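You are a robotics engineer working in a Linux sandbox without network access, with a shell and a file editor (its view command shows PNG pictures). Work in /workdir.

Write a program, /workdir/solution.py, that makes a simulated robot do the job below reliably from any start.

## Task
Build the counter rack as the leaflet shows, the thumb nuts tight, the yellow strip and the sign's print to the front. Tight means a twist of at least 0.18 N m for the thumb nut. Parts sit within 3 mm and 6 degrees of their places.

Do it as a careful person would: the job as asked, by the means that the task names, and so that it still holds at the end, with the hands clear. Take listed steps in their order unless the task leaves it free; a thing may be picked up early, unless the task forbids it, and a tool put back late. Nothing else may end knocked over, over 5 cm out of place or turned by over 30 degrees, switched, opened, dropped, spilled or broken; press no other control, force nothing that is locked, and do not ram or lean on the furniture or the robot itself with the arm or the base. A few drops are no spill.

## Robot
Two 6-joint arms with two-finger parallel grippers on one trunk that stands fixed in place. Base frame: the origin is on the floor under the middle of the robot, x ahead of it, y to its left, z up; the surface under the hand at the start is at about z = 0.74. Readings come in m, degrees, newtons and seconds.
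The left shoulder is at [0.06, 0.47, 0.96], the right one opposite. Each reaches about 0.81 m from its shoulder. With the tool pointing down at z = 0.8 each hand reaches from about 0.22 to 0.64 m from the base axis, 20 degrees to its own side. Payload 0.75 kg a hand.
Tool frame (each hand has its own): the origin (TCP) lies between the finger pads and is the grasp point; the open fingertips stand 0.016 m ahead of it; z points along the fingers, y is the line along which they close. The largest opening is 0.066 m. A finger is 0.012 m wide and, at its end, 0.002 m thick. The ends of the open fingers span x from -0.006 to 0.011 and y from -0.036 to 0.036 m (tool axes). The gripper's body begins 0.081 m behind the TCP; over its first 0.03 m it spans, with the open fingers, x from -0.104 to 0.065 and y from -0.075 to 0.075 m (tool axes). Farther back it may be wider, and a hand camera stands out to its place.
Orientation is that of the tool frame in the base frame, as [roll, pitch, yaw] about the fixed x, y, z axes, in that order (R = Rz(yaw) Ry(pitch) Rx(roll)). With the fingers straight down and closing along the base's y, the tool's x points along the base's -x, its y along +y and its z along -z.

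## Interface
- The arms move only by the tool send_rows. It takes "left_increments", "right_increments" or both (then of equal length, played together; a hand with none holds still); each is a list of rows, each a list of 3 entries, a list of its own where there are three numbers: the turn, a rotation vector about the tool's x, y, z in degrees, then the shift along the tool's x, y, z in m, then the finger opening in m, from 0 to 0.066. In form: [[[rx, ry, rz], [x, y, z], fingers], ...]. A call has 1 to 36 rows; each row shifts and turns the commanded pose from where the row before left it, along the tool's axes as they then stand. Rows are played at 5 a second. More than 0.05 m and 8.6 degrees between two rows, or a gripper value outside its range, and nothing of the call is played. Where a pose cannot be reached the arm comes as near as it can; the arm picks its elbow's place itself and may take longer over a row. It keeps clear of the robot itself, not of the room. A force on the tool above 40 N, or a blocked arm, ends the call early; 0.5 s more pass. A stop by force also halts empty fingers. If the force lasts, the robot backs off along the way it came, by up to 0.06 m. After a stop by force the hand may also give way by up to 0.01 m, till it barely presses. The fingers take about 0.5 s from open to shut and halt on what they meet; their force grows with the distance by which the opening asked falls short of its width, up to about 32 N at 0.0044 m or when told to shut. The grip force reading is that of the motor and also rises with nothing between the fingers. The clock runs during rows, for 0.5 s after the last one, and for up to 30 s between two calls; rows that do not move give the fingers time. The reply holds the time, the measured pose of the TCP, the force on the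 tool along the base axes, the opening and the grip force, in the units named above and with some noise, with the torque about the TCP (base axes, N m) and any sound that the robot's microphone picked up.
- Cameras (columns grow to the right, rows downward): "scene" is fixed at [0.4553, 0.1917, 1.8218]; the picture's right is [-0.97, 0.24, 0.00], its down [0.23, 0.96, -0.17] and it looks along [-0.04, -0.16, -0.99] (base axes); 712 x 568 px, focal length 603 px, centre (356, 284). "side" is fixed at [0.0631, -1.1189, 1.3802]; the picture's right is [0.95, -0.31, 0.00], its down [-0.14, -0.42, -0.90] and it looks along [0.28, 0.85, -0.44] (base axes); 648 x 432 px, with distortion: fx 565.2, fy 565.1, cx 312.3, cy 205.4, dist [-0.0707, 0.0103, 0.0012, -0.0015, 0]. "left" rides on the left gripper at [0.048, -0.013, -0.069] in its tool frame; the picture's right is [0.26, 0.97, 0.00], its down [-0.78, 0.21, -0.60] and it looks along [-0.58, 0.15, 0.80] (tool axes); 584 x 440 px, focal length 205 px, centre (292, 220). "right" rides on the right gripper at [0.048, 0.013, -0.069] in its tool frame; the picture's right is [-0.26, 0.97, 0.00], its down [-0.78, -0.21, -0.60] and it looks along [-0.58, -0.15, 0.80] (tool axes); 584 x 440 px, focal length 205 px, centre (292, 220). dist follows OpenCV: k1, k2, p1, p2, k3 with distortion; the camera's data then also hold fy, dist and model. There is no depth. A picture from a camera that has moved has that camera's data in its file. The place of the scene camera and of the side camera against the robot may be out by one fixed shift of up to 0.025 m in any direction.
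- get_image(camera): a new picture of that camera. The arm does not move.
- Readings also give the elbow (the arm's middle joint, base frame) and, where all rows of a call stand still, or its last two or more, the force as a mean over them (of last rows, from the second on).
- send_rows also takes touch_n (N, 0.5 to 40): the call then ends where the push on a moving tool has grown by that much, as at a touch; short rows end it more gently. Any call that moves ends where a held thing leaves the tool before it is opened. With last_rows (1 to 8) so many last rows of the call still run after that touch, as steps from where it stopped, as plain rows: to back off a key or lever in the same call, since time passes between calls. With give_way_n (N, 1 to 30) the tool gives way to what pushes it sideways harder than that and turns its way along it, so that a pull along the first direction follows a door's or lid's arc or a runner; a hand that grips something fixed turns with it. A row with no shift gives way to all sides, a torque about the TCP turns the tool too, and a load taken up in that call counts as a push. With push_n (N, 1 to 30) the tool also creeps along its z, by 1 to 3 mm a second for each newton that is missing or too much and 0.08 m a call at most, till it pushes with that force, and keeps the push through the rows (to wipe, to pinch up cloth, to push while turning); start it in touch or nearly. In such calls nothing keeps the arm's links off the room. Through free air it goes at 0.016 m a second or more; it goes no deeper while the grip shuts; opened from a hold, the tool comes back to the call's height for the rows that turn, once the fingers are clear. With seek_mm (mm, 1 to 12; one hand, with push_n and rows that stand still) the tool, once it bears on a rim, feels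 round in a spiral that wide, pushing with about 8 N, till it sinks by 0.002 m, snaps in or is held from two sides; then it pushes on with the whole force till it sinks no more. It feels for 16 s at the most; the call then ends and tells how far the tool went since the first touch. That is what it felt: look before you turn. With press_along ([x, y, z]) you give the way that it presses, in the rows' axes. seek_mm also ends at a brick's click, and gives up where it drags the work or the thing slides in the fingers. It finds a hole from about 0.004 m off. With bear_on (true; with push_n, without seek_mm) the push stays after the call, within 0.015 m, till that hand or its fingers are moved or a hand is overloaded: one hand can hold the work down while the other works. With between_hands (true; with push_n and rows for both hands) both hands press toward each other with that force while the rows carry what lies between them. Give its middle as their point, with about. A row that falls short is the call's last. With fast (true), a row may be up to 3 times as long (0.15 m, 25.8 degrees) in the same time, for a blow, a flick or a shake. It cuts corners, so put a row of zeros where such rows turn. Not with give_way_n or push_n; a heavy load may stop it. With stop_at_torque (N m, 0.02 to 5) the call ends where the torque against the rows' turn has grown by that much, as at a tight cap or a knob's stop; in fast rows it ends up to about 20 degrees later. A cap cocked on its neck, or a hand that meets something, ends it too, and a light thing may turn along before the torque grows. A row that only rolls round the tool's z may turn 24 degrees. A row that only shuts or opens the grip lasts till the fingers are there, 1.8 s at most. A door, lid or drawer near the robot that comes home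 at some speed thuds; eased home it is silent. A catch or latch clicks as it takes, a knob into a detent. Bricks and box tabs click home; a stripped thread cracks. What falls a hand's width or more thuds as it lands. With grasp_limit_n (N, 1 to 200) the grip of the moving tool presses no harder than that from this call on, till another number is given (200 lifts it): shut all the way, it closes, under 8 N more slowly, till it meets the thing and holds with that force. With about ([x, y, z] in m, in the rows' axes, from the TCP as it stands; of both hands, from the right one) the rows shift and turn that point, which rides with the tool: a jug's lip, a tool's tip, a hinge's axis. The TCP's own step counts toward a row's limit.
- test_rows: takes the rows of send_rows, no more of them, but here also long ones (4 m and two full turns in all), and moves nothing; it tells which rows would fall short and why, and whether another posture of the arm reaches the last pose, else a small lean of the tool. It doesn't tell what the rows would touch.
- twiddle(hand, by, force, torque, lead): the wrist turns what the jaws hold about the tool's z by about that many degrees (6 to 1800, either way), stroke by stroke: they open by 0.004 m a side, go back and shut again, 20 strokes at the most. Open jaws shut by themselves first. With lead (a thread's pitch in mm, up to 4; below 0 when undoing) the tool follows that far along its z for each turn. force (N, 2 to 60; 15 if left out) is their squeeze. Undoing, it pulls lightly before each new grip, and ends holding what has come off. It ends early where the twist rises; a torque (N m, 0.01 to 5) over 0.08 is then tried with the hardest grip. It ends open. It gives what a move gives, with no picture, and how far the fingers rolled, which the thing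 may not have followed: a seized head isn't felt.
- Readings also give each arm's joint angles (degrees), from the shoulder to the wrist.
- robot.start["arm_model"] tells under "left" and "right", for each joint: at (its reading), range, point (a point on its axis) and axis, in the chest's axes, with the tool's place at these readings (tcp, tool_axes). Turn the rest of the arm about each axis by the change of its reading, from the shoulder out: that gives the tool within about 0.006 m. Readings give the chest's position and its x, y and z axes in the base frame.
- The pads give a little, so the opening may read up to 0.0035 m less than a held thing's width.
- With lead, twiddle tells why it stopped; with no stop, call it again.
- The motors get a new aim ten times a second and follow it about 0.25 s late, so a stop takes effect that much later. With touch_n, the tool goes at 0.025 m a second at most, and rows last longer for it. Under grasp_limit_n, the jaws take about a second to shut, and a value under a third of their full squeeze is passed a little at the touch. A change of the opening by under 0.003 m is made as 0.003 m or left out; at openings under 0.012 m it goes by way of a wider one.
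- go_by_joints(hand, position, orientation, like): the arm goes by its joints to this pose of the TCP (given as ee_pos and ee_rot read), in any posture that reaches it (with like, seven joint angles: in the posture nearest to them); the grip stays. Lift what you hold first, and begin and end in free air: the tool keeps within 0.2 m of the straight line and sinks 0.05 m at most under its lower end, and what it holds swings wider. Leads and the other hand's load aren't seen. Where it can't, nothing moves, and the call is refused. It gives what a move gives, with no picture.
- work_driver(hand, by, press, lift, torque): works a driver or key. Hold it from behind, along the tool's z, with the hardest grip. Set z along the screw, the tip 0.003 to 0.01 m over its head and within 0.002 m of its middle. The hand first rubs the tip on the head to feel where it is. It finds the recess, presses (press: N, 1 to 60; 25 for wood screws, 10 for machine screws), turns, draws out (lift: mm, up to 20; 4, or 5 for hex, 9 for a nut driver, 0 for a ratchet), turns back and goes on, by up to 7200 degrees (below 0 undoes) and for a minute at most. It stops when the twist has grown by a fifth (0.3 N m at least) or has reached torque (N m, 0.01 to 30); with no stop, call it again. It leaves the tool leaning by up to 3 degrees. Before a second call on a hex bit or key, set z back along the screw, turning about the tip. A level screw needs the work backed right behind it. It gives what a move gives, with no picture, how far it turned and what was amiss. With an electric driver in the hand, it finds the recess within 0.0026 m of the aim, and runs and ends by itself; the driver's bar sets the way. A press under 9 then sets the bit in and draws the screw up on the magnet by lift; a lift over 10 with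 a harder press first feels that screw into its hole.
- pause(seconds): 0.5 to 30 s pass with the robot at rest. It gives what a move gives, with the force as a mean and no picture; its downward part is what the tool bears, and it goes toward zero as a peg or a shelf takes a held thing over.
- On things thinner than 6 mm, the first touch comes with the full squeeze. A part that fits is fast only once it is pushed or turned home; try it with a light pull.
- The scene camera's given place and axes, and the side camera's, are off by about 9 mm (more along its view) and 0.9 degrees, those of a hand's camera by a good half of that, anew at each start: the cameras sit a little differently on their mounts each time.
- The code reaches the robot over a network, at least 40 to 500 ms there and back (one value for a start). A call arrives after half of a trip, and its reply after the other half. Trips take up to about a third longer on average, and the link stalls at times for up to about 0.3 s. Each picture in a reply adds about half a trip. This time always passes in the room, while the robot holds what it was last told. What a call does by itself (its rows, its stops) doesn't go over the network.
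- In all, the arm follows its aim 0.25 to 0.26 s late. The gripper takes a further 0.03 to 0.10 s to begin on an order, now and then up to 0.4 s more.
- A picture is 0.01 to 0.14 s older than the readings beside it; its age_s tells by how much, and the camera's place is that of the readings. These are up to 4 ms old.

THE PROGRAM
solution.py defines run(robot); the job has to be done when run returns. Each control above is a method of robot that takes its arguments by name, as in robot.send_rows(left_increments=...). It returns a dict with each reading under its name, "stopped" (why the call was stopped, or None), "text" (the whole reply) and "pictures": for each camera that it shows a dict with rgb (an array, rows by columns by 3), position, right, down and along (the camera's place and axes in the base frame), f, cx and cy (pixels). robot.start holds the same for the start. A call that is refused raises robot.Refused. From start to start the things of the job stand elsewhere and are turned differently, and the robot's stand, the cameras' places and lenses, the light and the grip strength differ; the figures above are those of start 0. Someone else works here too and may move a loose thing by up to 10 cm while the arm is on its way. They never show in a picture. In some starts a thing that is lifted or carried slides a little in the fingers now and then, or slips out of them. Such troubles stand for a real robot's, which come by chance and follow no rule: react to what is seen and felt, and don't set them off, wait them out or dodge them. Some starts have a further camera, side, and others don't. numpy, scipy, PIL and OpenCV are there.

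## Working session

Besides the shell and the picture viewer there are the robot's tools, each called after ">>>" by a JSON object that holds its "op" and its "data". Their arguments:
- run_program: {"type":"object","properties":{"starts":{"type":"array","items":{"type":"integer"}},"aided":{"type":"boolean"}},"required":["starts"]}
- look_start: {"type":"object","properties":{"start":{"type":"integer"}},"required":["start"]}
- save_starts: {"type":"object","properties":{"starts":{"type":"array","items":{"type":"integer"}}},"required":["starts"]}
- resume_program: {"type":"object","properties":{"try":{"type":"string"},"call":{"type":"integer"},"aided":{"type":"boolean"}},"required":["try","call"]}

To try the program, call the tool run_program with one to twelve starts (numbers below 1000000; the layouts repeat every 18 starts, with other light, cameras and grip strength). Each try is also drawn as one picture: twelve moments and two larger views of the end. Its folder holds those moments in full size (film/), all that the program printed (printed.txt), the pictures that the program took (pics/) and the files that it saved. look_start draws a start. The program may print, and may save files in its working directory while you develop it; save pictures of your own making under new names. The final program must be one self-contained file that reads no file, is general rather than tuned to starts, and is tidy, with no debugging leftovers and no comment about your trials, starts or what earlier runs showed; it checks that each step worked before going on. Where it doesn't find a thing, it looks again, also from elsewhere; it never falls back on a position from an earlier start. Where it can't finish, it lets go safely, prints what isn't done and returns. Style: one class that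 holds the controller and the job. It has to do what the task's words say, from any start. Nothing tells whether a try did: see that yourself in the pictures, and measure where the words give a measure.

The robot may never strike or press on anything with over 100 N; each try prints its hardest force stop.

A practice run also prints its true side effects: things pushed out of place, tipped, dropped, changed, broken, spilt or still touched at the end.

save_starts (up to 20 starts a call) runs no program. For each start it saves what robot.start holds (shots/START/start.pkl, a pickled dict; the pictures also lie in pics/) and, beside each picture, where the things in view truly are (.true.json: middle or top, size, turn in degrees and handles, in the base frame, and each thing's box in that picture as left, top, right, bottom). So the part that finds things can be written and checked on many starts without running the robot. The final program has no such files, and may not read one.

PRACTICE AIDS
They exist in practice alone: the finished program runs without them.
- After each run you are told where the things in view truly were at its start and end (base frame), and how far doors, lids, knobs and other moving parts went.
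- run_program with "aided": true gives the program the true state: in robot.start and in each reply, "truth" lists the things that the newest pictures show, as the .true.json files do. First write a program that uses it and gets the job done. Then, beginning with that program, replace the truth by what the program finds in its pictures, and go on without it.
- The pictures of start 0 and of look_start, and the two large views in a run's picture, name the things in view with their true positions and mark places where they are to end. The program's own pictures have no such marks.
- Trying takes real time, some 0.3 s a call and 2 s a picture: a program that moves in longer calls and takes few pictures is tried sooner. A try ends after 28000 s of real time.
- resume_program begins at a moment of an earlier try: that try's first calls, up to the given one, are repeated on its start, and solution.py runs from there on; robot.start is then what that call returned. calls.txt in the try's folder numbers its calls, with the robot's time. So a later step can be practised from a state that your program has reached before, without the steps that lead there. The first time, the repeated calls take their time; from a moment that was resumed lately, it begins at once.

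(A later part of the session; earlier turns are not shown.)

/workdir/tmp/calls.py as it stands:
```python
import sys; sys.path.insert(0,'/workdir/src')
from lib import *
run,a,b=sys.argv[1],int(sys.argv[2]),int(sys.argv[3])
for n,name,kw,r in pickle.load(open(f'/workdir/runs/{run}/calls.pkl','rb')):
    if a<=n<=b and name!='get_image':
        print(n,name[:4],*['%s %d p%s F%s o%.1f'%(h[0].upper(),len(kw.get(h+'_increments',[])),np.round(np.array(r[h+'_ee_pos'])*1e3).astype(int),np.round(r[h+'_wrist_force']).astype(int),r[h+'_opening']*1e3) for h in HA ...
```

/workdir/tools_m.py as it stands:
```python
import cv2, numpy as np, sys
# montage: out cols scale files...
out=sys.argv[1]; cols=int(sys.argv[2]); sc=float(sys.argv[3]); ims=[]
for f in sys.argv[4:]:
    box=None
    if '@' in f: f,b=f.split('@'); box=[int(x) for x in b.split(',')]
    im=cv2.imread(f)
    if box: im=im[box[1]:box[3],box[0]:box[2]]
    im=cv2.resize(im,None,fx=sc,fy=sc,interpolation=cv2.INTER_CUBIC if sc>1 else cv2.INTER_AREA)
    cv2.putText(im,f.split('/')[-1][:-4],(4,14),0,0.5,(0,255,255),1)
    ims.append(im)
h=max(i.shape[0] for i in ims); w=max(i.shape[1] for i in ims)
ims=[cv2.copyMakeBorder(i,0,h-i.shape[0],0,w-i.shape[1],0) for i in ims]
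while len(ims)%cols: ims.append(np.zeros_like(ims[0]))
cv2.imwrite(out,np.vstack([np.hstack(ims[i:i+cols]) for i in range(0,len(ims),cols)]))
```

View /workdir/tmp/a.png

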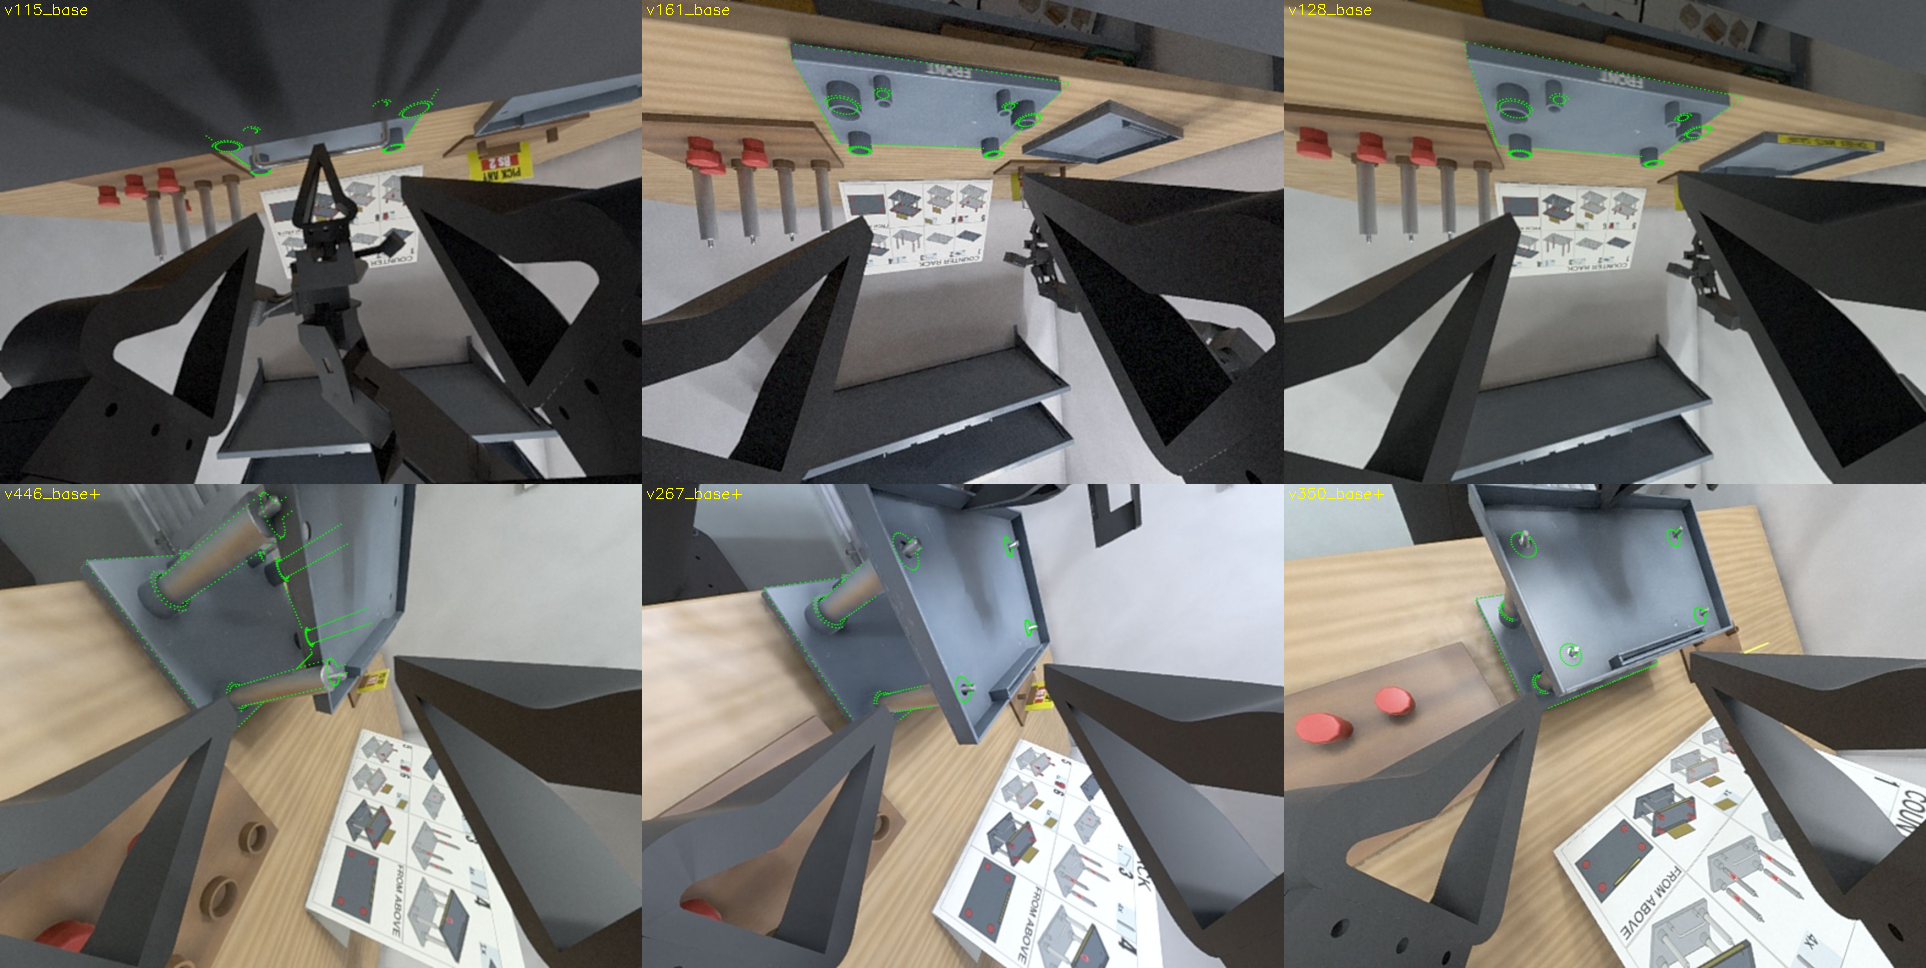

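```bash
cd /workdir/runs; for s in 35 29 46; do echo "--- $s"; awk '/===== the top pan/,0' 033_start$s/log.txt | grep -v -E "SURVEY|fit \['None|fit \[None" | cut -c1-190 | head -34; done
```

```text
--- 35
[238] ===== the top pan t 581.3 cpu 59
[241]   fit ['left'] pan 541 0.9 strain 0.8 [ 0.9  2.4 -0.2 -0.2 -0.1 -0.4] sd [0.1 0.1 0.1]
[241]   fit ['left'] pan 412 0.71 strain 0.6 [-0.9 -2.3 -0.1  0.1  0.1 -0.4] sd [0.1 0.1 0.2]
[241] PICK pan left cost 0.4 lean 0 0 [-25.  21. 130.  -0.  30.  63.] [-60.  41.  58.  -0.  81.  29.] to [0.4035 0.008  0.8813]
[243]   fit ['left'] pan 291 0.87 strain 0.9 [-1.8 -0.1 -0.4 -0.2  0.2  0.1] sd [0.2 0.2 0.2]
[245] settle left True 1 [1.5 0.3 0. ] -> [-0.2 -0.4 -0.3] [-0.  -0.2 -0.2]
[249]   fit ['left'] pan 80 0.47 strain 1.9 [ -2.1  -1.7 -12.7  -8.8   0.5   0.7] sd [1.6 0.4 0.5]
[249]   fit ['left'] pan 145 0.68 strain 3.3 [  4.4  -6.1 -25.2 -17.   -0.1   0.4] sd [0.4 0.3 0.3]
[249]   held [-4.8  3.   3.2 17.  -0.1 -0.4] open 0.0058 [([0.411, 0.345, 0.775], -88.0, 18, [0.74, 0.811])]
[251]   fit ['right'] base+ 478 0.74 strain 0.5 [ 1.5  1.6 -1.8  0.3 -0.2 -0.5] sd [0.2 0.2 0.4]
[251] WATCHER True [ 0.0455 -0.1516  0.194 ] 40
[253]   fit ['left'] base+ 82 0.98 strain 0.4 [ 0.9  1.1  0.4  0.1 -0.   0. ] sd [0.4 0.4 1.2]
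[254]   fit ['right'] base+ 27 1.0 strain 0.8 [-0.4  0.6 -0.1  0.   0.  -0.2] sd [0.6 0.8 1.4]
[254]   fit ['left', 'right'] pan 499 0.64 strain 6.9 [  5.2  -8.2 -32.5 -22.1   0.1   0.2] sd [0.3 0.2 0.2]
[254]   fit ['left', 'right'] pan 464 0.62 strain 3.8 [ -1.1  -5.9 -31.8 -23.9   0.6   0.7] sd [0.4 0.3 0.2]
[257] settle left True 2 [-3.5  0.4 -6.1] -> [-0.2 -0.4 -0.7] [-0.   0.1 -0.1]
[258]   fit ['left'] base+ 89 0.95 strain 0.6 [ 0.3 -0.3  1.2  0.  -0.1 -0. ] sd [0.3 0.3 0.9]
[259]   fit ['right'] base+ 25 1.0 strain 0.1 [ 0.1  0.  -0.   0.  -0.  -0. ] sd [0.7 0.9 1.4]
[259]   fit ['left', 'right'] pan 349 0.45 strain 3.4 [ -1.7  -3.6 -17.5 -12.2  -0.6   1.3] sd [1.2 0.3 0.4]
[259]   fit ['left', 'right'] pan 473 0.57 strain 5.0 [ -3.9  -8.4 -32.4 -22.    0.1   0.1] sd [0.3 0.4 0.3]
[259] miss pan [-6.3  0.4 13.8 -0.6  0.4 -0.1] TRUE (array([ -6.,  -1., 166.]), 'tilt', 1, 'yaw', 0, [0.893, 0.919])
[262] settle left True 2 [-1.7  2.  -2.7] -> [ 0.4 -0.1 -1.1] [ 0.1 -0.  -0.3]
[263]   fit ['left'] base+ 82 0.91 strain 0.2 [ 0.1 -0.1  0.4  0.  -0.1 -0. ] sd [0.3 0.3 1.1]
[264]   fit ['right'] base+ 25 1.0 strain 0.9 [ 0.5  0.4 -0.3  0.  -0.  -0.2] sd [0.7 0.9 1.4]
[264]   fit ['left', 'right'] pan 421 0.52 strain 5.5 [  0.6  -7.4 -25.6 -19.3  -1.1   0.5] sd [0.3 0.3 0.3]
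[264]   fit ['left', 'right'] pan 592 0.73 strain 4.9 [  0.5  -9.3 -33.4 -23.3  -0.9   0.4] sd [0.2 0.3 0.3]
[264] miss pan [ 0.7  0.3 15.1 -0.8 -0.8 -0.2] TRUE (array([  0.,  -1., 167.]), 'tilt', 3, 'yaw', 0, [0.892, 0.922])
[267] settle left True 2 [-0.6 -1.   0.4] -> [ 0.1 -0.6  0.4] [-0.4  0.   0.2]
[268]   fit ['left'] base+ 88 0.96 strain 0.4 [-0.2 -0.1  0.1  0.1 -0.1  0. ] sd [0.3 0.3 1. ]
[269]   fit ['right'] base+ 24 1.0 strain 0.6 [ 0.   0.  -0.  -0.  -0.  -0.2] sd [0.7 1.2 1.5]
[269]   fit ['left', 'right'] pan 422 0.52 strain 5.2 [  0.1  -8.  -26.7 -21.   -0.    0.6] sd [0.5 0.4 0.4]
[269]   fit ['left', 'right'] pan 551 0.68 strain 3.9 [ -0.2  -9.1 -29.9 -25.1   0.4   1.1] sd [0.3 0.3 0.2]
[269] miss pan [ 1.6 -0.2 19.  -1.9  0.2  0.6] TRUE (array([  0.,  -1., 170.]), 'tilt', 2, 'yaw', 0, [0.896, 0.923])
[271] settle left True 1 [ 1.3  0.3 -0.4] -> [-0.5 -0.3  1.2] [ 0.1 -0.1 -0. ]
--- 29
[274] ===== the top pan t 563.6 cpu 85
[276]   fit ['left'] pan 416 0.86 strain 1.5 [ 1.7 -5.  -2.1 -0.4  0.2 -0.3] sd [0.1 0.1 0.1]
[276]   fit ['left'] pan 346 0.68 strain 1.3 [-1.6  5.  -2.   0.3 -0.1 -0.3] sd [0.1 0.1 0.2]
[276] FAULT there is no grip for the pan ['fit_pan', 'mount']
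[287]   fit ['left'] pan 414 0.87 strain 1.5 [ 1.9 -5.2 -1.6 -0.4  0.1 -0.3] sd [0.1 0.1 0.1]
[287]   fit ['left'] pan 350 0.69 strain 1.2 [-1.9  5.1 -1.5  0.3 -0.1 -0.3] sd [0.1 0.1 0.2]
[287] PICK pan left cost 0.5 lean 0 0 [-17.  19. 133.  -0.  28.  73.] [-61.  37.  66.   0.  77.  29.] to [0.3927 0.0204 0.881 ]
[289]   fit ['left'] pan 315 0.75 strain 0.5 [-0.7  0.4 -0.2  0.2  0.   0.1] sd [0.2 0.1 0.2]
[290] settle left True 0 [0.6 0.1 0.6] -> [0.6 0.1 0.6] [-0.  -0.3 -0.3]
[294]   fit ['left'] pan 74 0.87 strain 0.4 [-0.3 -0.4 -2.1 -1.6 -0.3  0.3] sd [2.1 0.4 0.5]
[294]   held [-0.   0.1 -0.3  1.6 -0.3 -0.3] open 0.0028 [([0.428, 0.382, 0.796], -90.0, 2, [0.782, 0.81])]
[296]   fit ['right'] base+ 344 0.61 strain 0.5 [-0.1 -0.7  0.2 -0.5 -0.1  0.3] sd [0.4 0.2 0.3]
[296] WATCHER True [-0.0195 -0.2869  0.0705] 71
[298]   fit ['left'] base+ 61 0.91 strain 0.7 [ 0.7  0.6  0.4  0.2 -0.1  0.2] sd [0.4 0.6 1.3]
[299]   fit ['right'] base+ 257 0.56 strain 0.6 [ 0.5  0.2  0.   0.  -0.1 -0.1] sd [0.4 0.2 0.4]
[299]   fit ['left', 'right'] pan 253 0.66 strain 2.4 [-3.3 -0.1 -3.  -1.7  0.1  1. ] sd [1.8 0.3 0.4]
[299]   fit ['left', 'right'] pan 246 0.64 strain 1.5 [-8.1 -0.2 -3.1 -1.6  0.1  0.9] sd [3.1 0.3 0.4]
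[302] settle left True 2 [-0.8  1.7 -5.3] -> [-0.5  0.3  0.8] [-0.   0.   0.1]
[303]   fit ['left'] base+ 54 0.95 strain 0.3 [ 0.1  0.   0.1  0.1 -0.  -0. ] sd [0.4 0.5 1.2]
[304]   fit ['right'] base+ 224 0.55 strain 1.4 [-0.7 -0.4 -0.5 -0.2 -0.1  0.2] sd [0.4 0.3 0.4]
[304]   fit ['left', 'right'] pan 295 0.67 strain 2.0 [-3.2 -0.  -3.2 -1.7  0.2  1.1] sd [1.7 0.3 0.4]
[304]   fit ['left', 'right'] pan 302 0.69 strain 1.6 [-6.8  0.1 -3.4 -1.5  0.1  1. ] sd [2.9 0.3 0.4]
[304] miss pan [ 0.1 -0.6 18.8  0.   0.1  0.1] TRUE (array([  4.9,  -3.1, 171. ]), 'tilt', 1, 'yaw', -1, [0.898, 0.923])
[306] LOWER 2 of 4 7.3 F [4.4, -6.1, 9.3]
[307]   fit ['left'] base+ 55 0.93 strain 0.6 [ 0.3  0.2  0.6  0.2 -0.1 -0. ] sd [0.4 0.4 1.2]
[308]   fit ['right'] base+ 196 0.56 strain 0.9 [ 0.3 -0.1  0.3  0.  -0.1  0.2] sd [0.5 0.3 0.4]
[308]   fit ['left', 'right'] pan 304 0.7 strain 0.9 [-0.5 -0.4 -0.2  0.   0.4  0.3] sd [1.7 0.2 0.4]
[308] miss pan [ 5.7 -0.5 14.6  2.6 -0.1 -1.3] TRUE (array([  7. ,  -1.1, 167. ]), 'tilt', 3, 'yaw', -2, [0.892, 0.923])
[310]   fit ['left'] base+ 56 0.97 strain 0.4 [-0.4  0.2  0.6  0.1  0.   0. ] sd [0.4 0.5 1.2]
[311]   fit ['right'] base+ 252 0.58 strain 0.8 [ 0.  -0.6  0.1 -0.1 -0.   0.2] sd [0.4 0.2 0.3]
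[311]   fit ['left', 'right'] pan 278 0.67 strain 2.0 [-2.9 -0.3 -2.6 -1.7  0.9  0.7] sd [1.7 0.3 0.4]
[311]   fit ['left', 'right'] pan 295 0.71 strain 1.6 [-7.2 -0.1 -2.9 -1.4  0.9  0.9] sd [2.9 0.3 0.4]
[312] settle left True 0 [ 0.2  0.4 -1.2] -> [ 0.2  0.4 -1.2] [ 0.3  0.1 -0. ]
[313]   fit ['left'] base+ 52 0.91 strain 0.4 [ 0.2 -0.  -0.   0.1 -0.  -0. ] sd [0.4 0.5 1.2]
--- 46
[431] ===== the top pan t 867.2 cpu 98
[433]   fit ['left'] pan 505 0.91 strain 2.8 [ 0.6 -8.3 -1.2 -0.1  0.9  0. ] sd [0.1 0.1 0.1]
[433]   fit ['left'] pan 386 0.7 strain 2.8 [-0.6  8.4 -1.   0.  -0.9  0. ] sd [0.1 0.1 0.2]
[433] PICK pan left cost 0.5 lean 1 0 [ -9.  21. 129.   2.  30.  75.] [-57.  32.  74.  -0.  74.  33.] to [0.4088 0.0542 0.8817]
[435]   fit ['left'] pan 373 0.79 strain 1.5 [ 3.2 -1.  -0.  -0.3 -0.4 -0.2] sd [0.1 0.1 0.2]
[437] settle left True 1 [-0.6 -0.9 -0.5] -> [0.4 0.7 0.3] [-0.  -0.2  0.2]
[441]   fit ['left'] pan 116 0.77 strain 2.2 [  0.7  -1.2 -14.1  -8.4  -0.6   0.1] sd [0.5 0.4 0.5]
[441]   held [-1.2  2.5  3.1  8.4 -0.5 -0.1] open 0.0041 [([0.453, 0.424, 0.788], -86.0, 9, [0.764, 0.812])]
[443]   fit ['right'] base+ 384 0.69 strain 1.2 [ 0.3 -8.6 -3.3 -0.7  0.1  1. ] sd [0.2 0.2 0.2]
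[443] WATCHER True [-0.0145 -0.258   0.0597] 72
[445]   fit ['left'] base+ 100 0.78 strain 1.1 [ 1.9 -2.2  0.1  0.1 -0.3  0.3] sd [0.3 0.5 1. ]
[446]   fit ['right'] base+ 127 0.26 strain 1.7 [ 1.1 -0.2  0.7 -0.1 -0.3  0.1] sd [0.5 0.3 0.5]
[446] FAULT the rack isn't where it was ['fit_pan', 'mount', 'insert', 'measure', 'watch']
[448] STOP send_rows stopped in row 5 (left hand): the held thing left the tool; the commanded pose is now the measured one
[493] CHECKPOINT thetoppan
[493] ===== clearing the hands t 1068.9 cpu 161
[493] CHECKPOINT clearingthehands
```

```bash
cd /workdir/runs; ls 033_start29/v29[4-9]* 033_start35/v25[3-4]* ; python3 ../tools_m.py ../tmp/a.png 3 0.55 033_start29/v298_pan.jpg 033_start29/v299_pan.jpg 033_start29/v299_base+.jpg 033_start35/v253_pan.jpg 033_start35/v254_pan.jpg 033_start35/v249_pan.jpg; for s in 19 21 26 27 43 36 20; do grep -A8 "PICK pan" 033_start$s/log.txt | grep -E "held|WATCHER" | head -2 | cut -c1-150; grep -E "miss pan" 033_start$s/log.txt | head -3 | cut -c1-120; done
```

```text
033_start29/v294_pan.jpg
033_start29/v296_base+.jpg
033_start29/v298_base+.jpg
033_start29/v298_pan.jpg
033_start29/v299_base+.jpg
033_start29/v299_pan.jpg
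033_start35/v253_base+.jpg
033_start35/v253_pan.jpg
033_start35/v254_base+.jpg
033_start35/v254_pan.jpg
[238]   held [-2.6  0.   0.4  1.7 -0.5 -0.1] open 0.0026 [([0.408, 0.321, 0.796], -104.0, 3, [0.781, 0.811])]
[240] WATCHER True [-0.0253 -0.2863  0.0697] 71
[249] miss pan [ 2.3  0.9 18.4  0.3 -0.5 -0.5] TRUE (array([  3. ,   1.1, 171. ]), 'tilt', 0, 'yaw', 0, [0.899, 0.923])
[254] miss pan [-0.8 -0.1 18.3 -0.3  0.3  0.1] TRUE (array([ -0.,   1., 171.]), 'tilt', 0, 'yaw', 0, [0.9, 0.922])
[260] miss pan [ 1.   0.5 -0.5  0.   0.1 -0.1] TRUE (array([  1.,   0., 152.]), 'tilt', 0, 'yaw', 0, [0.881, 0.904])
[253]   held [-2.7  1.7  1.3  8.4  0.2 -0.3] open 0.004 [([0.4, 0.319, 0.789], 94.0, 9, [0.766, 0.812])]
[255] WATCHER True [ 0.0466 -0.1524  0.1935] 40
[263] miss pan [-0.8 -0.  16.9 -0.1  0.2  0.1] TRUE (array([  0.,   1., 169.]), 'tilt', 1, 'yaw', 0, [0.896, 0.922])
[269] miss pan [-1.1  0.1  3.   3.5 -0.5  0.3] TRUE (array([  0.,   0., 155.]), 'tilt', 3, 'yaw', 0, [0.88, 0.911])
[277] miss pan [ 0.   0.3 16.   0.   0.2  0. ] TRUE (array([  1.,   1., 167.]), 'tilt', 1, 'yaw', 0, [0.895, 0.92])
[339]   held [-2.7  0.3  2.3  0.9  0.  -0.3] open 0.0027 [([0.461, 0.331, 0.796], 77.0, 1, [0.783, 0.809])]
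[341] WATCHER True [-0.0283 -0.2851  0.0713] 72
[349] miss pan [-0.7  2.  15.5  0.1 -0.3 -0.4] TRUE (array([  1.,   2., 169.]), 'tilt', 0, 'yaw', -1, [0.896, 0.921])
[357] miss pan [-1.3  0.5 16.9 -0.2 -0.   0.4] TRUE (array([  1.,   0., 169.]), 'tilt', 1, 'yaw', -1, [0.897, 0.922])
[361] miss pan [-0.2 -0.2 19.   0.  -0.2  0. ] TRUE (array([  3.,   0., 172.]), 'tilt', 1, 'yaw', -1, [0.9, 0.924])
[262]   held [-0.8  0.2  1.6  1.7 -0.2 -0.2] open 0.0027 [([0.367, 0.434, 0.797], -90.0, 2, [0.783, 0.812])]
[264] WATCHER True [ 0.1202 -0.2438  0.2297] 40
[272] miss pan [ 0.1 -0.1 18.2  0.1 -0.1 -0.2] TRUE (array([  0.,   0., 170.]), 'tilt', 0, 'yaw', 0, [0.898, 0.921])
[278] miss pan [ 1.   0.2  1.2  1.1  0.  -0.2] TRUE (array([  0.,   0., 153.]), 'tilt', 1, 'yaw', 0, [0.881, 0.905])
[282] miss pan [ 1.2 -0.3 -0.4 -0.   0.4 -0.4] TRUE (array([  0.,   0., 152.]), 'tilt', 0, 'yaw', 0, [0.881, 0.903])
[251]   held [-2.3 -0.2  1.8  1.2 -0.4 -0.1] open 0.0026 [([0.39, 0.354, 0.796], -89.0, 3, [0.782, 0.811])]
[253] WATCHER True [-0.0011 -0.2431  0.0966] 64
[261] miss pan [-0.2 -0.1 16.3 -0.   0.5 -0. ] TRUE (array([  0.,   0., 170.]), 'tilt', 0, 'yaw', -1, [0.898, 0.922])
[286] miss pan [ 0.8 -0.2 19.2  0.6  0.   0.3] TRUE (array([  0.,   0., 172.]), 'tilt', 1, 'yaw', 0, [0.899, 0.924])
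[289] miss pan [ 0.7  1.  18.6  0.   0.1  0.1] TRUE (array([  0.,   1., 171.]), 'tilt', 0, 'yaw', 0, [0.9, 0.923])
[330]   held [ 0.5  0.5  0.6  1.6 -0.  -0.3] open 0.0027 [([0.347, 0.33, 0.797], 97.0, 2, [0.783, 0.81])]
[332] WATCHER True [ 0.0686 -0.1967  0.189 ] 48
[340] miss pan [ 0.9  0.5 18.  -0.1  0.2 -0.1] TRUE (array([ -0.1,   1. , 170. ]), 'tilt', 0, 'yaw', 0, [0.898, 0.922])
[344] miss pan [ 0.1  0.4 18.9 -0.1  0.1 -0.1] TRUE (array([ -1.1,   0.9, 171. ]), 'tilt', 0, 'yaw', 0, [0.899, 0.923])
[906]   held [ 1.1  1.3  1.3  4.   0.1 -0.4] open 0.0032 [([0.456, 0.315, 0.791], -104.0, 5, [0.772, 0.809])]
[908] WATCHER True [ 0.0804 -0.2233  0.1609] 56
[916] miss pan [ 0.2  0.9 15.7 -0.2  0.  -0.1] TRUE (array([  0.,  -0., 168.]), 'tilt', 0, 'yaw', 0, [0.896, 0.919])
```

View /workdir/tmp/a.png

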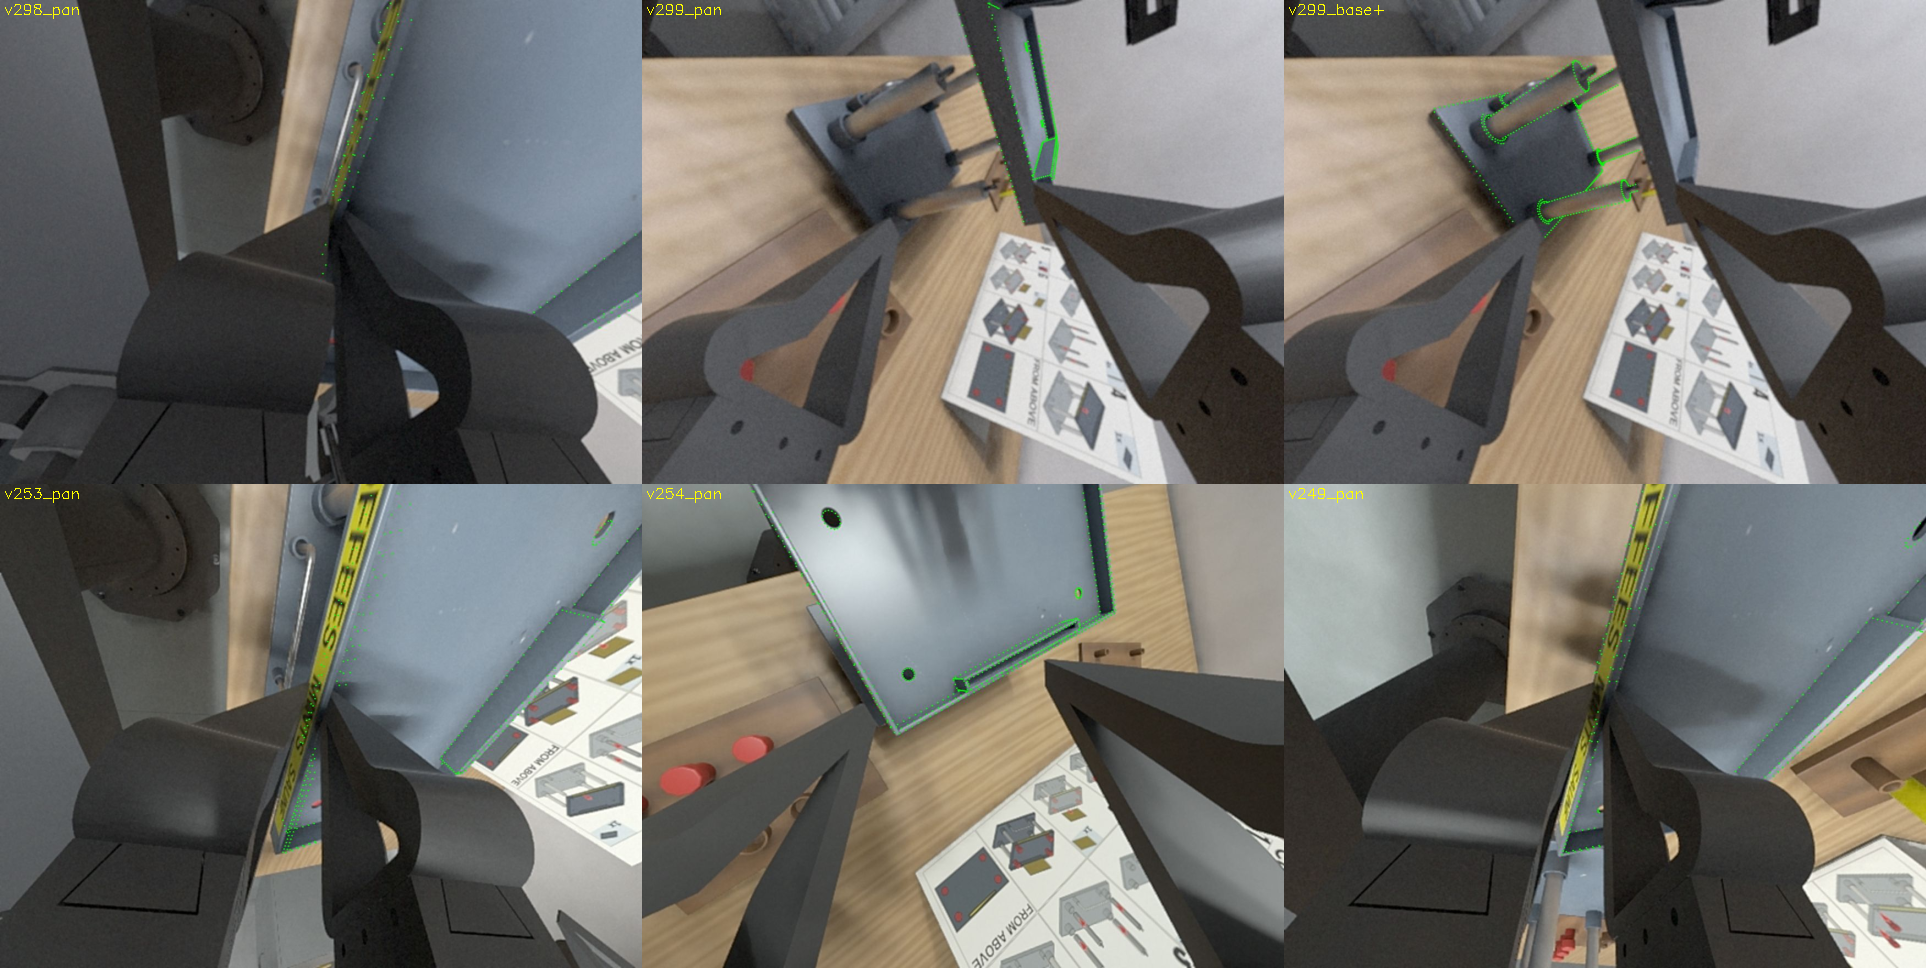

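```bash
cd /workdir/runs; echo G; grep -B4 "FAULT the guard isn't" 033_start40/log.txt | grep -v SURVEY | cut -c1-170 | head -12; echo H; awk '/===== post 1/,/===== post 2/' 033_start20/log.txt | grep -E "miss|LOWER|WATCH|PICK|held|FAULT" | cut -c1-150 | head -24; echo I; tail -22 033_start26/log.txt | cut -c1-170 | head -16
```

```text
G
[87]   fit ['left'] signboard+ 82 0.34 strain 4.6 [ 2.4  2.8 -5.  -1.  -0.5 -0.1] sd [0.2 0.5 0.7]
[87] PICK guard left cost 0.1 lean 0 0 [ -5.  27. 102.   0.  51.  96.] [-65.  28.  98.   0.  54.  25.] to [0.2471 0.0814 0.7553]
[89]   fit ['left'] signboard+ 165 0.64 strain 1.1 [ 0.  -0.1  0.  -0.3  0.3  0. ] sd [0.2 0.2 0.4]
[89]   fit ['left'] guard 36 0.38 strain 0.7 [-0.1 -0.2  0.2 -0.3 -0.   0.1] sd [0.4 0.5 1.5]
[89] FAULT the guard isn't where it was ['fit_guard', 'mount', 'pick', 'pick', 'reach_for', 'pinpoint']
--
[97]   fit ['left'] signboard+ 60 0.25 strain 0.7 [ 0.4 -0.7 -1.3 -0.1  0.   0.4] sd [0.2 0.8 0.8]
[97] PICK guard left cost 0.1 lean 0 0 [ -5.  27. 102.  -0.  51.  96.] [-65.  28.  99.   0.  53.  25.] to [0.2466 0.0816 0.756 ]
[99]   fit ['left'] signboard+ 159 0.62 strain 1.2 [ 0.1  0.3  0.  -0.1  0.4  0.1] sd [0.2 0.2 0.5]
[99]   fit ['left'] guard 36 0.38 strain 1.6 [-0.1 -0.2  0.3 -0.9 -0.   0.6] sd [0.4 0.5 1.4]
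[99] FAULT the guard isn't where it was ['fit_guard', 'mount', 'pick', 'pick', 'reach_for', 'pinpoint']
--
H
[172] PICK post right cost 2.6 lean 36 35 [ 39.  41.  74. -38.  51.  76.] [55. 56. 44.  5. 46. -9.] to [0.4512 0.1045 0.7568]
[180]   held [ 0.6  0.5  1.6  0.5  0.5 -0.1] open 0.0188 [([0.583, -0.174, 0.83], -98.0, 1, [0.761, 0.9])]
[182] WATCHER True [-0.1029  0.1418  0.0997] 64
[194] miss post [-2.3 -4.  36.3 -1.9 -0.4  0.6] TRUE (array([-97.2,  47.7, 107. ]), 'tilt', 2, 'yaw', 69, [0.777, 0.916])
[203] miss post [10.3  4.7 30.4  2.6 -7.1 -1.3] TRUE (array([-90.2,  48.6, 107. ]), 'tilt', 7, 'yaw', 70, [0.777, 0.917])
[211] miss post [ 19.6  -6.8  24.7  -2.6 -10.1   2.5] TRUE (array([-89.3,  41.6, 107. ]), 'tilt', 10, 'yaw', 72, [0.777, 0.918])
[219] miss post [ 22.9   3.3  27.1   1.1 -11.2  -1.4] TRUE (array([-87.3,  43.5, 111. ]), 'tilt', 11, 'yaw', 66, [0.781, 0.921])
[221] LOWER 2 of 4 4.6 F [-1.4, -2.3, 7.7]
[223] miss post [ 19.2   3.8  22.3   1.1 -10.3  -1.8] TRUE (array([-90.2,  44.6, 107. ]), 'tilt', 10, 'yaw', 66, [0.777, 0.917])
[232] miss post [-1.6 -1.1 27.3  0.1  0.7 -0.3] TRUE (array([-99.3,  43.7, 115. ]), 'tilt', 1, 'yaw', 68, [0.785, 0.924])
[237] miss post [ 0.2 -0.6 24.3  0.2  0.4  0. ] TRUE (array([-98.3,  43.7, 112. ]), 'tilt', 1, 'yaw', 68, [0.783, 0.921])
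[239] LOWER 2 of 4 5.5 F [-1.6, -2.5, 6.9]
[241] miss post [-2.6  0.7 18.1  0.1  1.3 -0.6] TRUE (array([-98.2,  45.7, 107. ]), 'tilt', 2, 'yaw', 68, [0.778, 0.916])
[253] miss post [-0.8 -0.5 27.2 -0.   0.7 -0.5] TRUE (array([-96.3,  43.7, 115. ]), 'tilt', 1, 'yaw', 68, [0.785, 0.924])
[257] LOWER 4 of 4 29.9 F [-2.0, -2.7, 4.8]
[259] miss post [ 0.9  4.6 -3.7  0.2  0.5 -0.8] TRUE (array([-94.2,  47.7,  85. ]), 'tilt', 1, 'yaw', 68, [0.756, 0.894])
[269] miss post [-0.4 -0.8 26.5 -0.2  0.4 -0.3] TRUE (array([-100.3,   43.8,  114. ]), 'tilt', 1, 'yaw', 68, [0.784, 0.923])
[271] LOWER 2 of 4 6.8 F [-1.9, -3.7, 5.7]
[273] miss post [-4.  -3.2 19.  -0.2  1.1  0.2] TRUE (array([-101.3,   43.8,  107. ]), 'tilt', 2, 'yaw', 69, [0.778, 0.916])
[282] miss post [-0.5  0.5 26.   0.1  0.5 -0.1] TRUE (array([-96.2,  46.7, 113. ]), 'tilt', 1, 'yaw', 68, [0.784, 0.923])
[286] LOWER 4 of 4 29.2 F [-0.6, -1.9, 5.2]
[288] miss post [ 1.1  5.  -3.7  0.3 -0.3 -0.7] TRUE (array([-94.2,  48.7,  85. ]), 'tilt', 0, 'yaw', 68, [0.756, 0.894])
[297] miss post [-1.  -0.5 27.4 -0.   0.7 -0.3] TRUE (array([-99.3,  42.7, 114. ]), 'tilt', 1, 'yaw', 69, [0.785, 0.924])
[303] miss post [ 0.4 -0.4 26.5  0.2  0.3 -0.2] TRUE (array([-98.3,  41.7, 114. ]), 'tilt', 1, 'yaw', 69, [0.784, 0.923])
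I
[783]   fit ['left'] pan+ 163 0.7 strain 0.2 [-0.3 -0.1 -0.1  0.   0.   0. ] sd [0.3 0.1 0.4]
[784]   fit ['right'] pan+ 231 0.66 strain 0.7 [-0.1 -0.2  0.2 -0.1  0.  -0.1] sd [0.3 0.2 0.1]
[784]   fit ['left', 'right'] sign 169 0.76 strain 2.4 [-0.1 -0.8  0.2 -0.2 -0.  -0.2] sd [0.8 0.3 1. ]
[784] miss sign [ 1.3  2.6 21.4  0.4 -0.3 -0.1] TRUE (array([  1.,  71., 201.]), 'tilt', 3, 'yaw', 0, [0.903, 0.98])
[786]   fit ['left'] pan+ 194 0.64 strain 0.8 [-0.1  0.2 -0.2 -0.2  0.2 -0.1] sd [0.3 0.1 0.4]
[787]   fit ['right'] pan+ 261 0.74 strain 0.3 [-0.1  0.1 -0.1  0.  -0.  -0. ] sd [0.3 0.2 0.1]
[787]   fit ['left', 'right'] sign 192 0.86 strain 1.9 [-0.1 -0.6 -0.  -0.2 -0.   0.1] sd [0.8 0.3 1. ]
[788] settle left True 0 [-0.4 -0.4 -0. ] -> [-0.4 -0.4 -0. ] [-0.1  0.  -0.2]
[789]   fit ['left'] pan+ 162 0.65 strain 0.5 [ 0.4 -0.4  0.   0.1 -0.1  0. ] sd [0.3 0.1 0.4]
[790]   fit ['right'] pan+ 240 0.68 strain 0.2 [0.1 0.  0.  0.  0.  0. ] sd [0.3 0.2 0.1]
[790]   fit ['left', 'right'] sign 187 0.84 strain 2.3 [-0.8 -0.9 -0.5 -0.4 -0.   0.2] sd [0.8 0.3 1. ]
[790] miss sign [-0.2  0.7 23.5 -0.3  0.  -0. ] TRUE (array([  0.,  68., 204.]), 'tilt', 2, 'yaw', -1, [0.906, 0.982])
[794] LOWER 4 of 4 22.3 F [4.9, -3.6, 9.8]
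[795]   fit ['left'] pan+ 100 0.61 strain 0.9 [-0.6  0.3 -0.1 -0.2  0.1  0.2] sd [0.4 0.1 0.4]
[796]   fit ['right'] pan+ 238 0.73 strain 0.4 [ 0.1  0.3 -0.2  0.   0.   0.1] sd [0.3 0.2 0.1]
[796]   fit ['left', 'right'] sign 103 0.76 strain 2.2 [-1.4  0.9 -0.5  0.7  0.5  0.5] sd [0.9 0.7 1. ]
```

```bash
cd /workdir/runs; echo J; for s in 36 20 26; do grep -B3 -A1 "FAULT a nut isn't" 033_start$s/log.txt | cut -c1-330 ; done; echo K; grep -B4 -A1 -E "FAULT" 033_start27/log.txt | cut -c1-250; cd ../tmp; echo E; python3 calls.py 033_start36 350 360 | cut -c1-150;  python3 calls.py 033_start20 922 927 | cut -c1-150
```

```text
J
[65]   fit ['right'] nut 28 0.85 strain 1.7 [ 2.3  0.2 -1.1 -0.1 -2.2  0.1] sd [1.  0.2 0.3]
[74] nut examined True [4, 4, 1] tilt 0 [([0.432, -0.58, 0.755], 165.0, 0, [0.74, 0.771])]
[78] nut examined False [-75, 15, 0] tilt 0 [([0.442, -0.432, 0.755], 84.0, 180, [0.74, 0.771])]
[78] FAULT a nut isn't where it was ['sort_nuts', 'examine_nut', 'call', 'examine_nut']
[84] SURVEY edge 0.228 leaflet [0.644 0.024] [('base', [1, 2, 0, 1]), ('pan', [-4, 1, 0, 1]), ('post board', [0.442, -0.254, 0.752]), ('sign board', [0.523, 0.314, 0.757]), ('nut', [2, 0, 0]), ('nut', [2, 2, 1]), ('nut', [4, 4, 1]), ('nut', [7, 5, 0])]
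[42]   fit ['right'] nut 25 1.0 strain 0.4 [ 0.3 -0.1  0.2 -0.4 -0.2 -0.1] sd [0.5 0.5 0.9]
[51] nut examined True [-10, 0, 1] tilt 0 [([0.447, -0.572, 0.755], -33.0, 0, [0.74, 0.771])]
[55] nut examined False [7, 22, 0] tilt 0 [([0.493, -0.307, 0.765], -107.0, 0, [0.75, 0.781])]
[55] FAULT a nut isn't where it was ['sort_nuts', 'examine_nut', 'call', 'examine_nut']
[61] SURVEY edge 0.324 leaflet [0.744 0.034] [('base', [-4, -3, 0, 0]), ('pan', [-2, -1, 0, 0]), ('post board', [0.533, -0.261, 0.752]), ('sign board', [0.641, 0.355, 0.757]), ('nut', [-6, -5, 0]), ('nut', [-10, 0, 1]), ('nut', [-3, -5, 0]), ('nut', [-4, -5, 0])]
[25] CHECKPOINT findingtheparts
[25] ===== sorting the nuts t 66.0 cpu 11
[29] nut examined False [-37, -38, 0] tilt 0 [([0.54, -0.299, 0.765], 99.0, 0, [0.75, 0.781])]
[29] FAULT a nut isn't where it was ['sort_nuts', 'examine_nut', 'call', 'examine_nut']
[35] SURVEY edge 0.332 leaflet [0.752 0.036] [('base', [3, 3, 0, 0]), ('pan', [2, 4, 0, 0]), ('post board', [0.541, -0.251, 0.752]), ('sign board', [0.635, 0.314, 0.757]), ('nut', [5, 2, 0]), ('nut', [5, 2, 0]), ('nut', [5, 3, 0]), ('nut', [5, 3, 0])]
K
[491] settle right False 6 [0.3 0.1 4.1] -> [ 1.4 -0.2 -0.4] [-0.2  0.1 -0. ]
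[492] LOWER 1 of 1 4.3 F [10.8, 17.6, 5.6]
[493] DIP top [354.4   6.8 892.6] rest [1.4 0.9 0.4] F [10.8, 17.6, 5.6] (array([ 92.1,  51.6, 169. ]), 'tilt', 1, 'yaw', 174, [0.894, 0.925])
[495] EXTRA send_rows {'right hand out of reach, approached as far as the arm can': 'row 3 (row 3: the arm is stretched; short by 0.007 m and 0.0 degrees)'}
[495] FAULT the right arm fell short on its way ['fit_nut', 'start_nut', 'slip_on', 'look_past', 'travel']
[501] SURVEY edge 0.232 leaflet [0.652 0.124] [('base', [6, -3, 0, -1]), ('pan', [5, -3, 0, 0]), ('post board', [0.431, -0.16, 0.752]), ('sign board', [0.556, 0.452, 0.757]), ('nut', [-5, -5, -2]), ('nut', [8, -2, 0]), ('nut', [8, -4, 0]), ('nut', [0
--
[602] CHECKPOINT nut3
[602] ===== nut 4 t 1535.0 cpu 90
[602] PICK nut right cost 0.1 lean 0 0 [17. 52. 64. -0. 64. 17.] [ 68.  35.  64.  -0.  81. -52.] to [0.2571 0.0088 0.8898]
[605]   fit ['right'] nut 0 0.0 strain 0.0 [ 0.  0.  0. -0.  0.  0.] sd [3.3 3.3 1.5]
[605] FAULT the nut isn't where it was ['fit_nut', 'start_nut', 'fetch_nut', 'pick', 'pick', 'reach_for', 'pinpoint']
[611] SURVEY edge 0.232 leaflet [0.652 0.124] [('base', [7, -3, 0, -1]), ('pan', [6, -3, 0, -1]), ('post board', [0.431, -0.16, 0.752]), ('sign board', [0.556, 0.452, 0.757]), ('nut', [4, -4, 0]), ('nut', [9, -2, 0]), ('nut', [9, -4, 0]), ('nut', [1,
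E
351 send L 3 p[320  17 900] F[-5  8 -6] o2.7 
352 send L 7 p[320  16 949] F[  0   0 -11] o2.7 
353 send R 3 p[ 487 -135  992] F[1 1 0] o65.8 
354 send L 22 p[ 405  554 1040] F[-11  -3  -9] o3.1 stopped in row 20 (left hand): the force on the tool passed its limit at 40 N (the readings are fr
355 send L 3 p[ 406  554 1040] F[-10  -1  -8] o3.1 
356 send R 3 p[ 486 -135  992] F[6 2 2] o65.8 
357 go_b L 0 p[ 407  553 1041] F[ 5  1 -1] o3.1 
358 send L 7 p[ 306  676 1049] F[ 0  0 -1] o0.0 stopped in row 7 (left hand): the held thing left the tool; the commanded pose is now the measured o
359 send L 3 p[ 306  676 1049] F[-1 -2 -1] o0.0 
360 send R 3 p[ 486 -135  992] F[9 4 3] o65.8 
923 send L 3 p[328   2 899] F[ 0  0 -4] o2.7 
924 send L 7 p[327   2 947] F[ -1   1 -11] o3.4 
925 send R 3 p[ 501 -153  965] F[ 0 -1 -2] o65.9 
926 send R 7 p[ 501 -152 1018] F[ 5  2 -3] o65.9 
927 send L 23 p[ 405  573 1044] F[-8 -6 -8] o5.1 stopped in row 21 (left hand): the force on the tool passed its limit at 40 N (the readings are from
```

```bash
cd /workdir/runs; tail -7 033_start26/log.txt | cut -c1-170; ls 033_start20/v18[2-9]* 033_start26/v79[7-9]* 033_start26/v80*; python3 ../tools_m.py ../tmp/a.png 3 0.55 033_start40/v089_guard.jpg 033_start40/v087_signboard+.jpg 033_start20/v182_base.jpg 033_start20/v185_post.jpg 033_start26/v800_sign.jpg 033_start29/v276_pan.jpg
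```

```text
[796]   fit ['left', 'right'] sign 103 0.76 strain 2.2 [-1.4  0.9 -0.5  0.7  0.5  0.5] sd [0.9 0.7 1. ]
[796] miss sign [0.7 1.3 1.5 1.4 0.  0.3] TRUE (array([  1.,  69., 181.]), 'tilt', 2, 'yaw', 0, [0.884, 0.959])
[800]   fit ['right'] pan+ 236 0.72 strain 0.4 [ 0.3  0.  -0.   0.   0.   0. ] sd [0.3 0.2 0.1]
[800]   fit ['right'] sign 91 0.66 strain 3.4 [ 0.6  2.   0.7 -5.  -0.   0.1] sd [0.3 0.9 0.1]
[800]   fit ['right'] sign 93 0.67 strain 3.5 [-0.5  2.  -1.1 -5.2  0.1  0.1] sd [0.3 0.9 0.2]
[800] miss sign [ 0.6  2.   0.7 -5.  -0.   0.1] TRUE (array([  1.,  72., 181.]), 'tilt', 3, 'yaw', 0, [0.884, 0.959])
[800] FAULT the sign doesn't stand straight in its place ['fit_sign', 'mount', 'check_seated']
033_start20/v182_base.jpg
033_start20/v184_base.jpg
033_start20/v184_post.jpg
033_start20/v185_base.jpg
033_start20/v185_post.jpg
033_start26/v800_pan+.jpg
033_start26/v800_sign.jpgls: cannot access '033_start26/v79[7-9]*': No such file or directory
```

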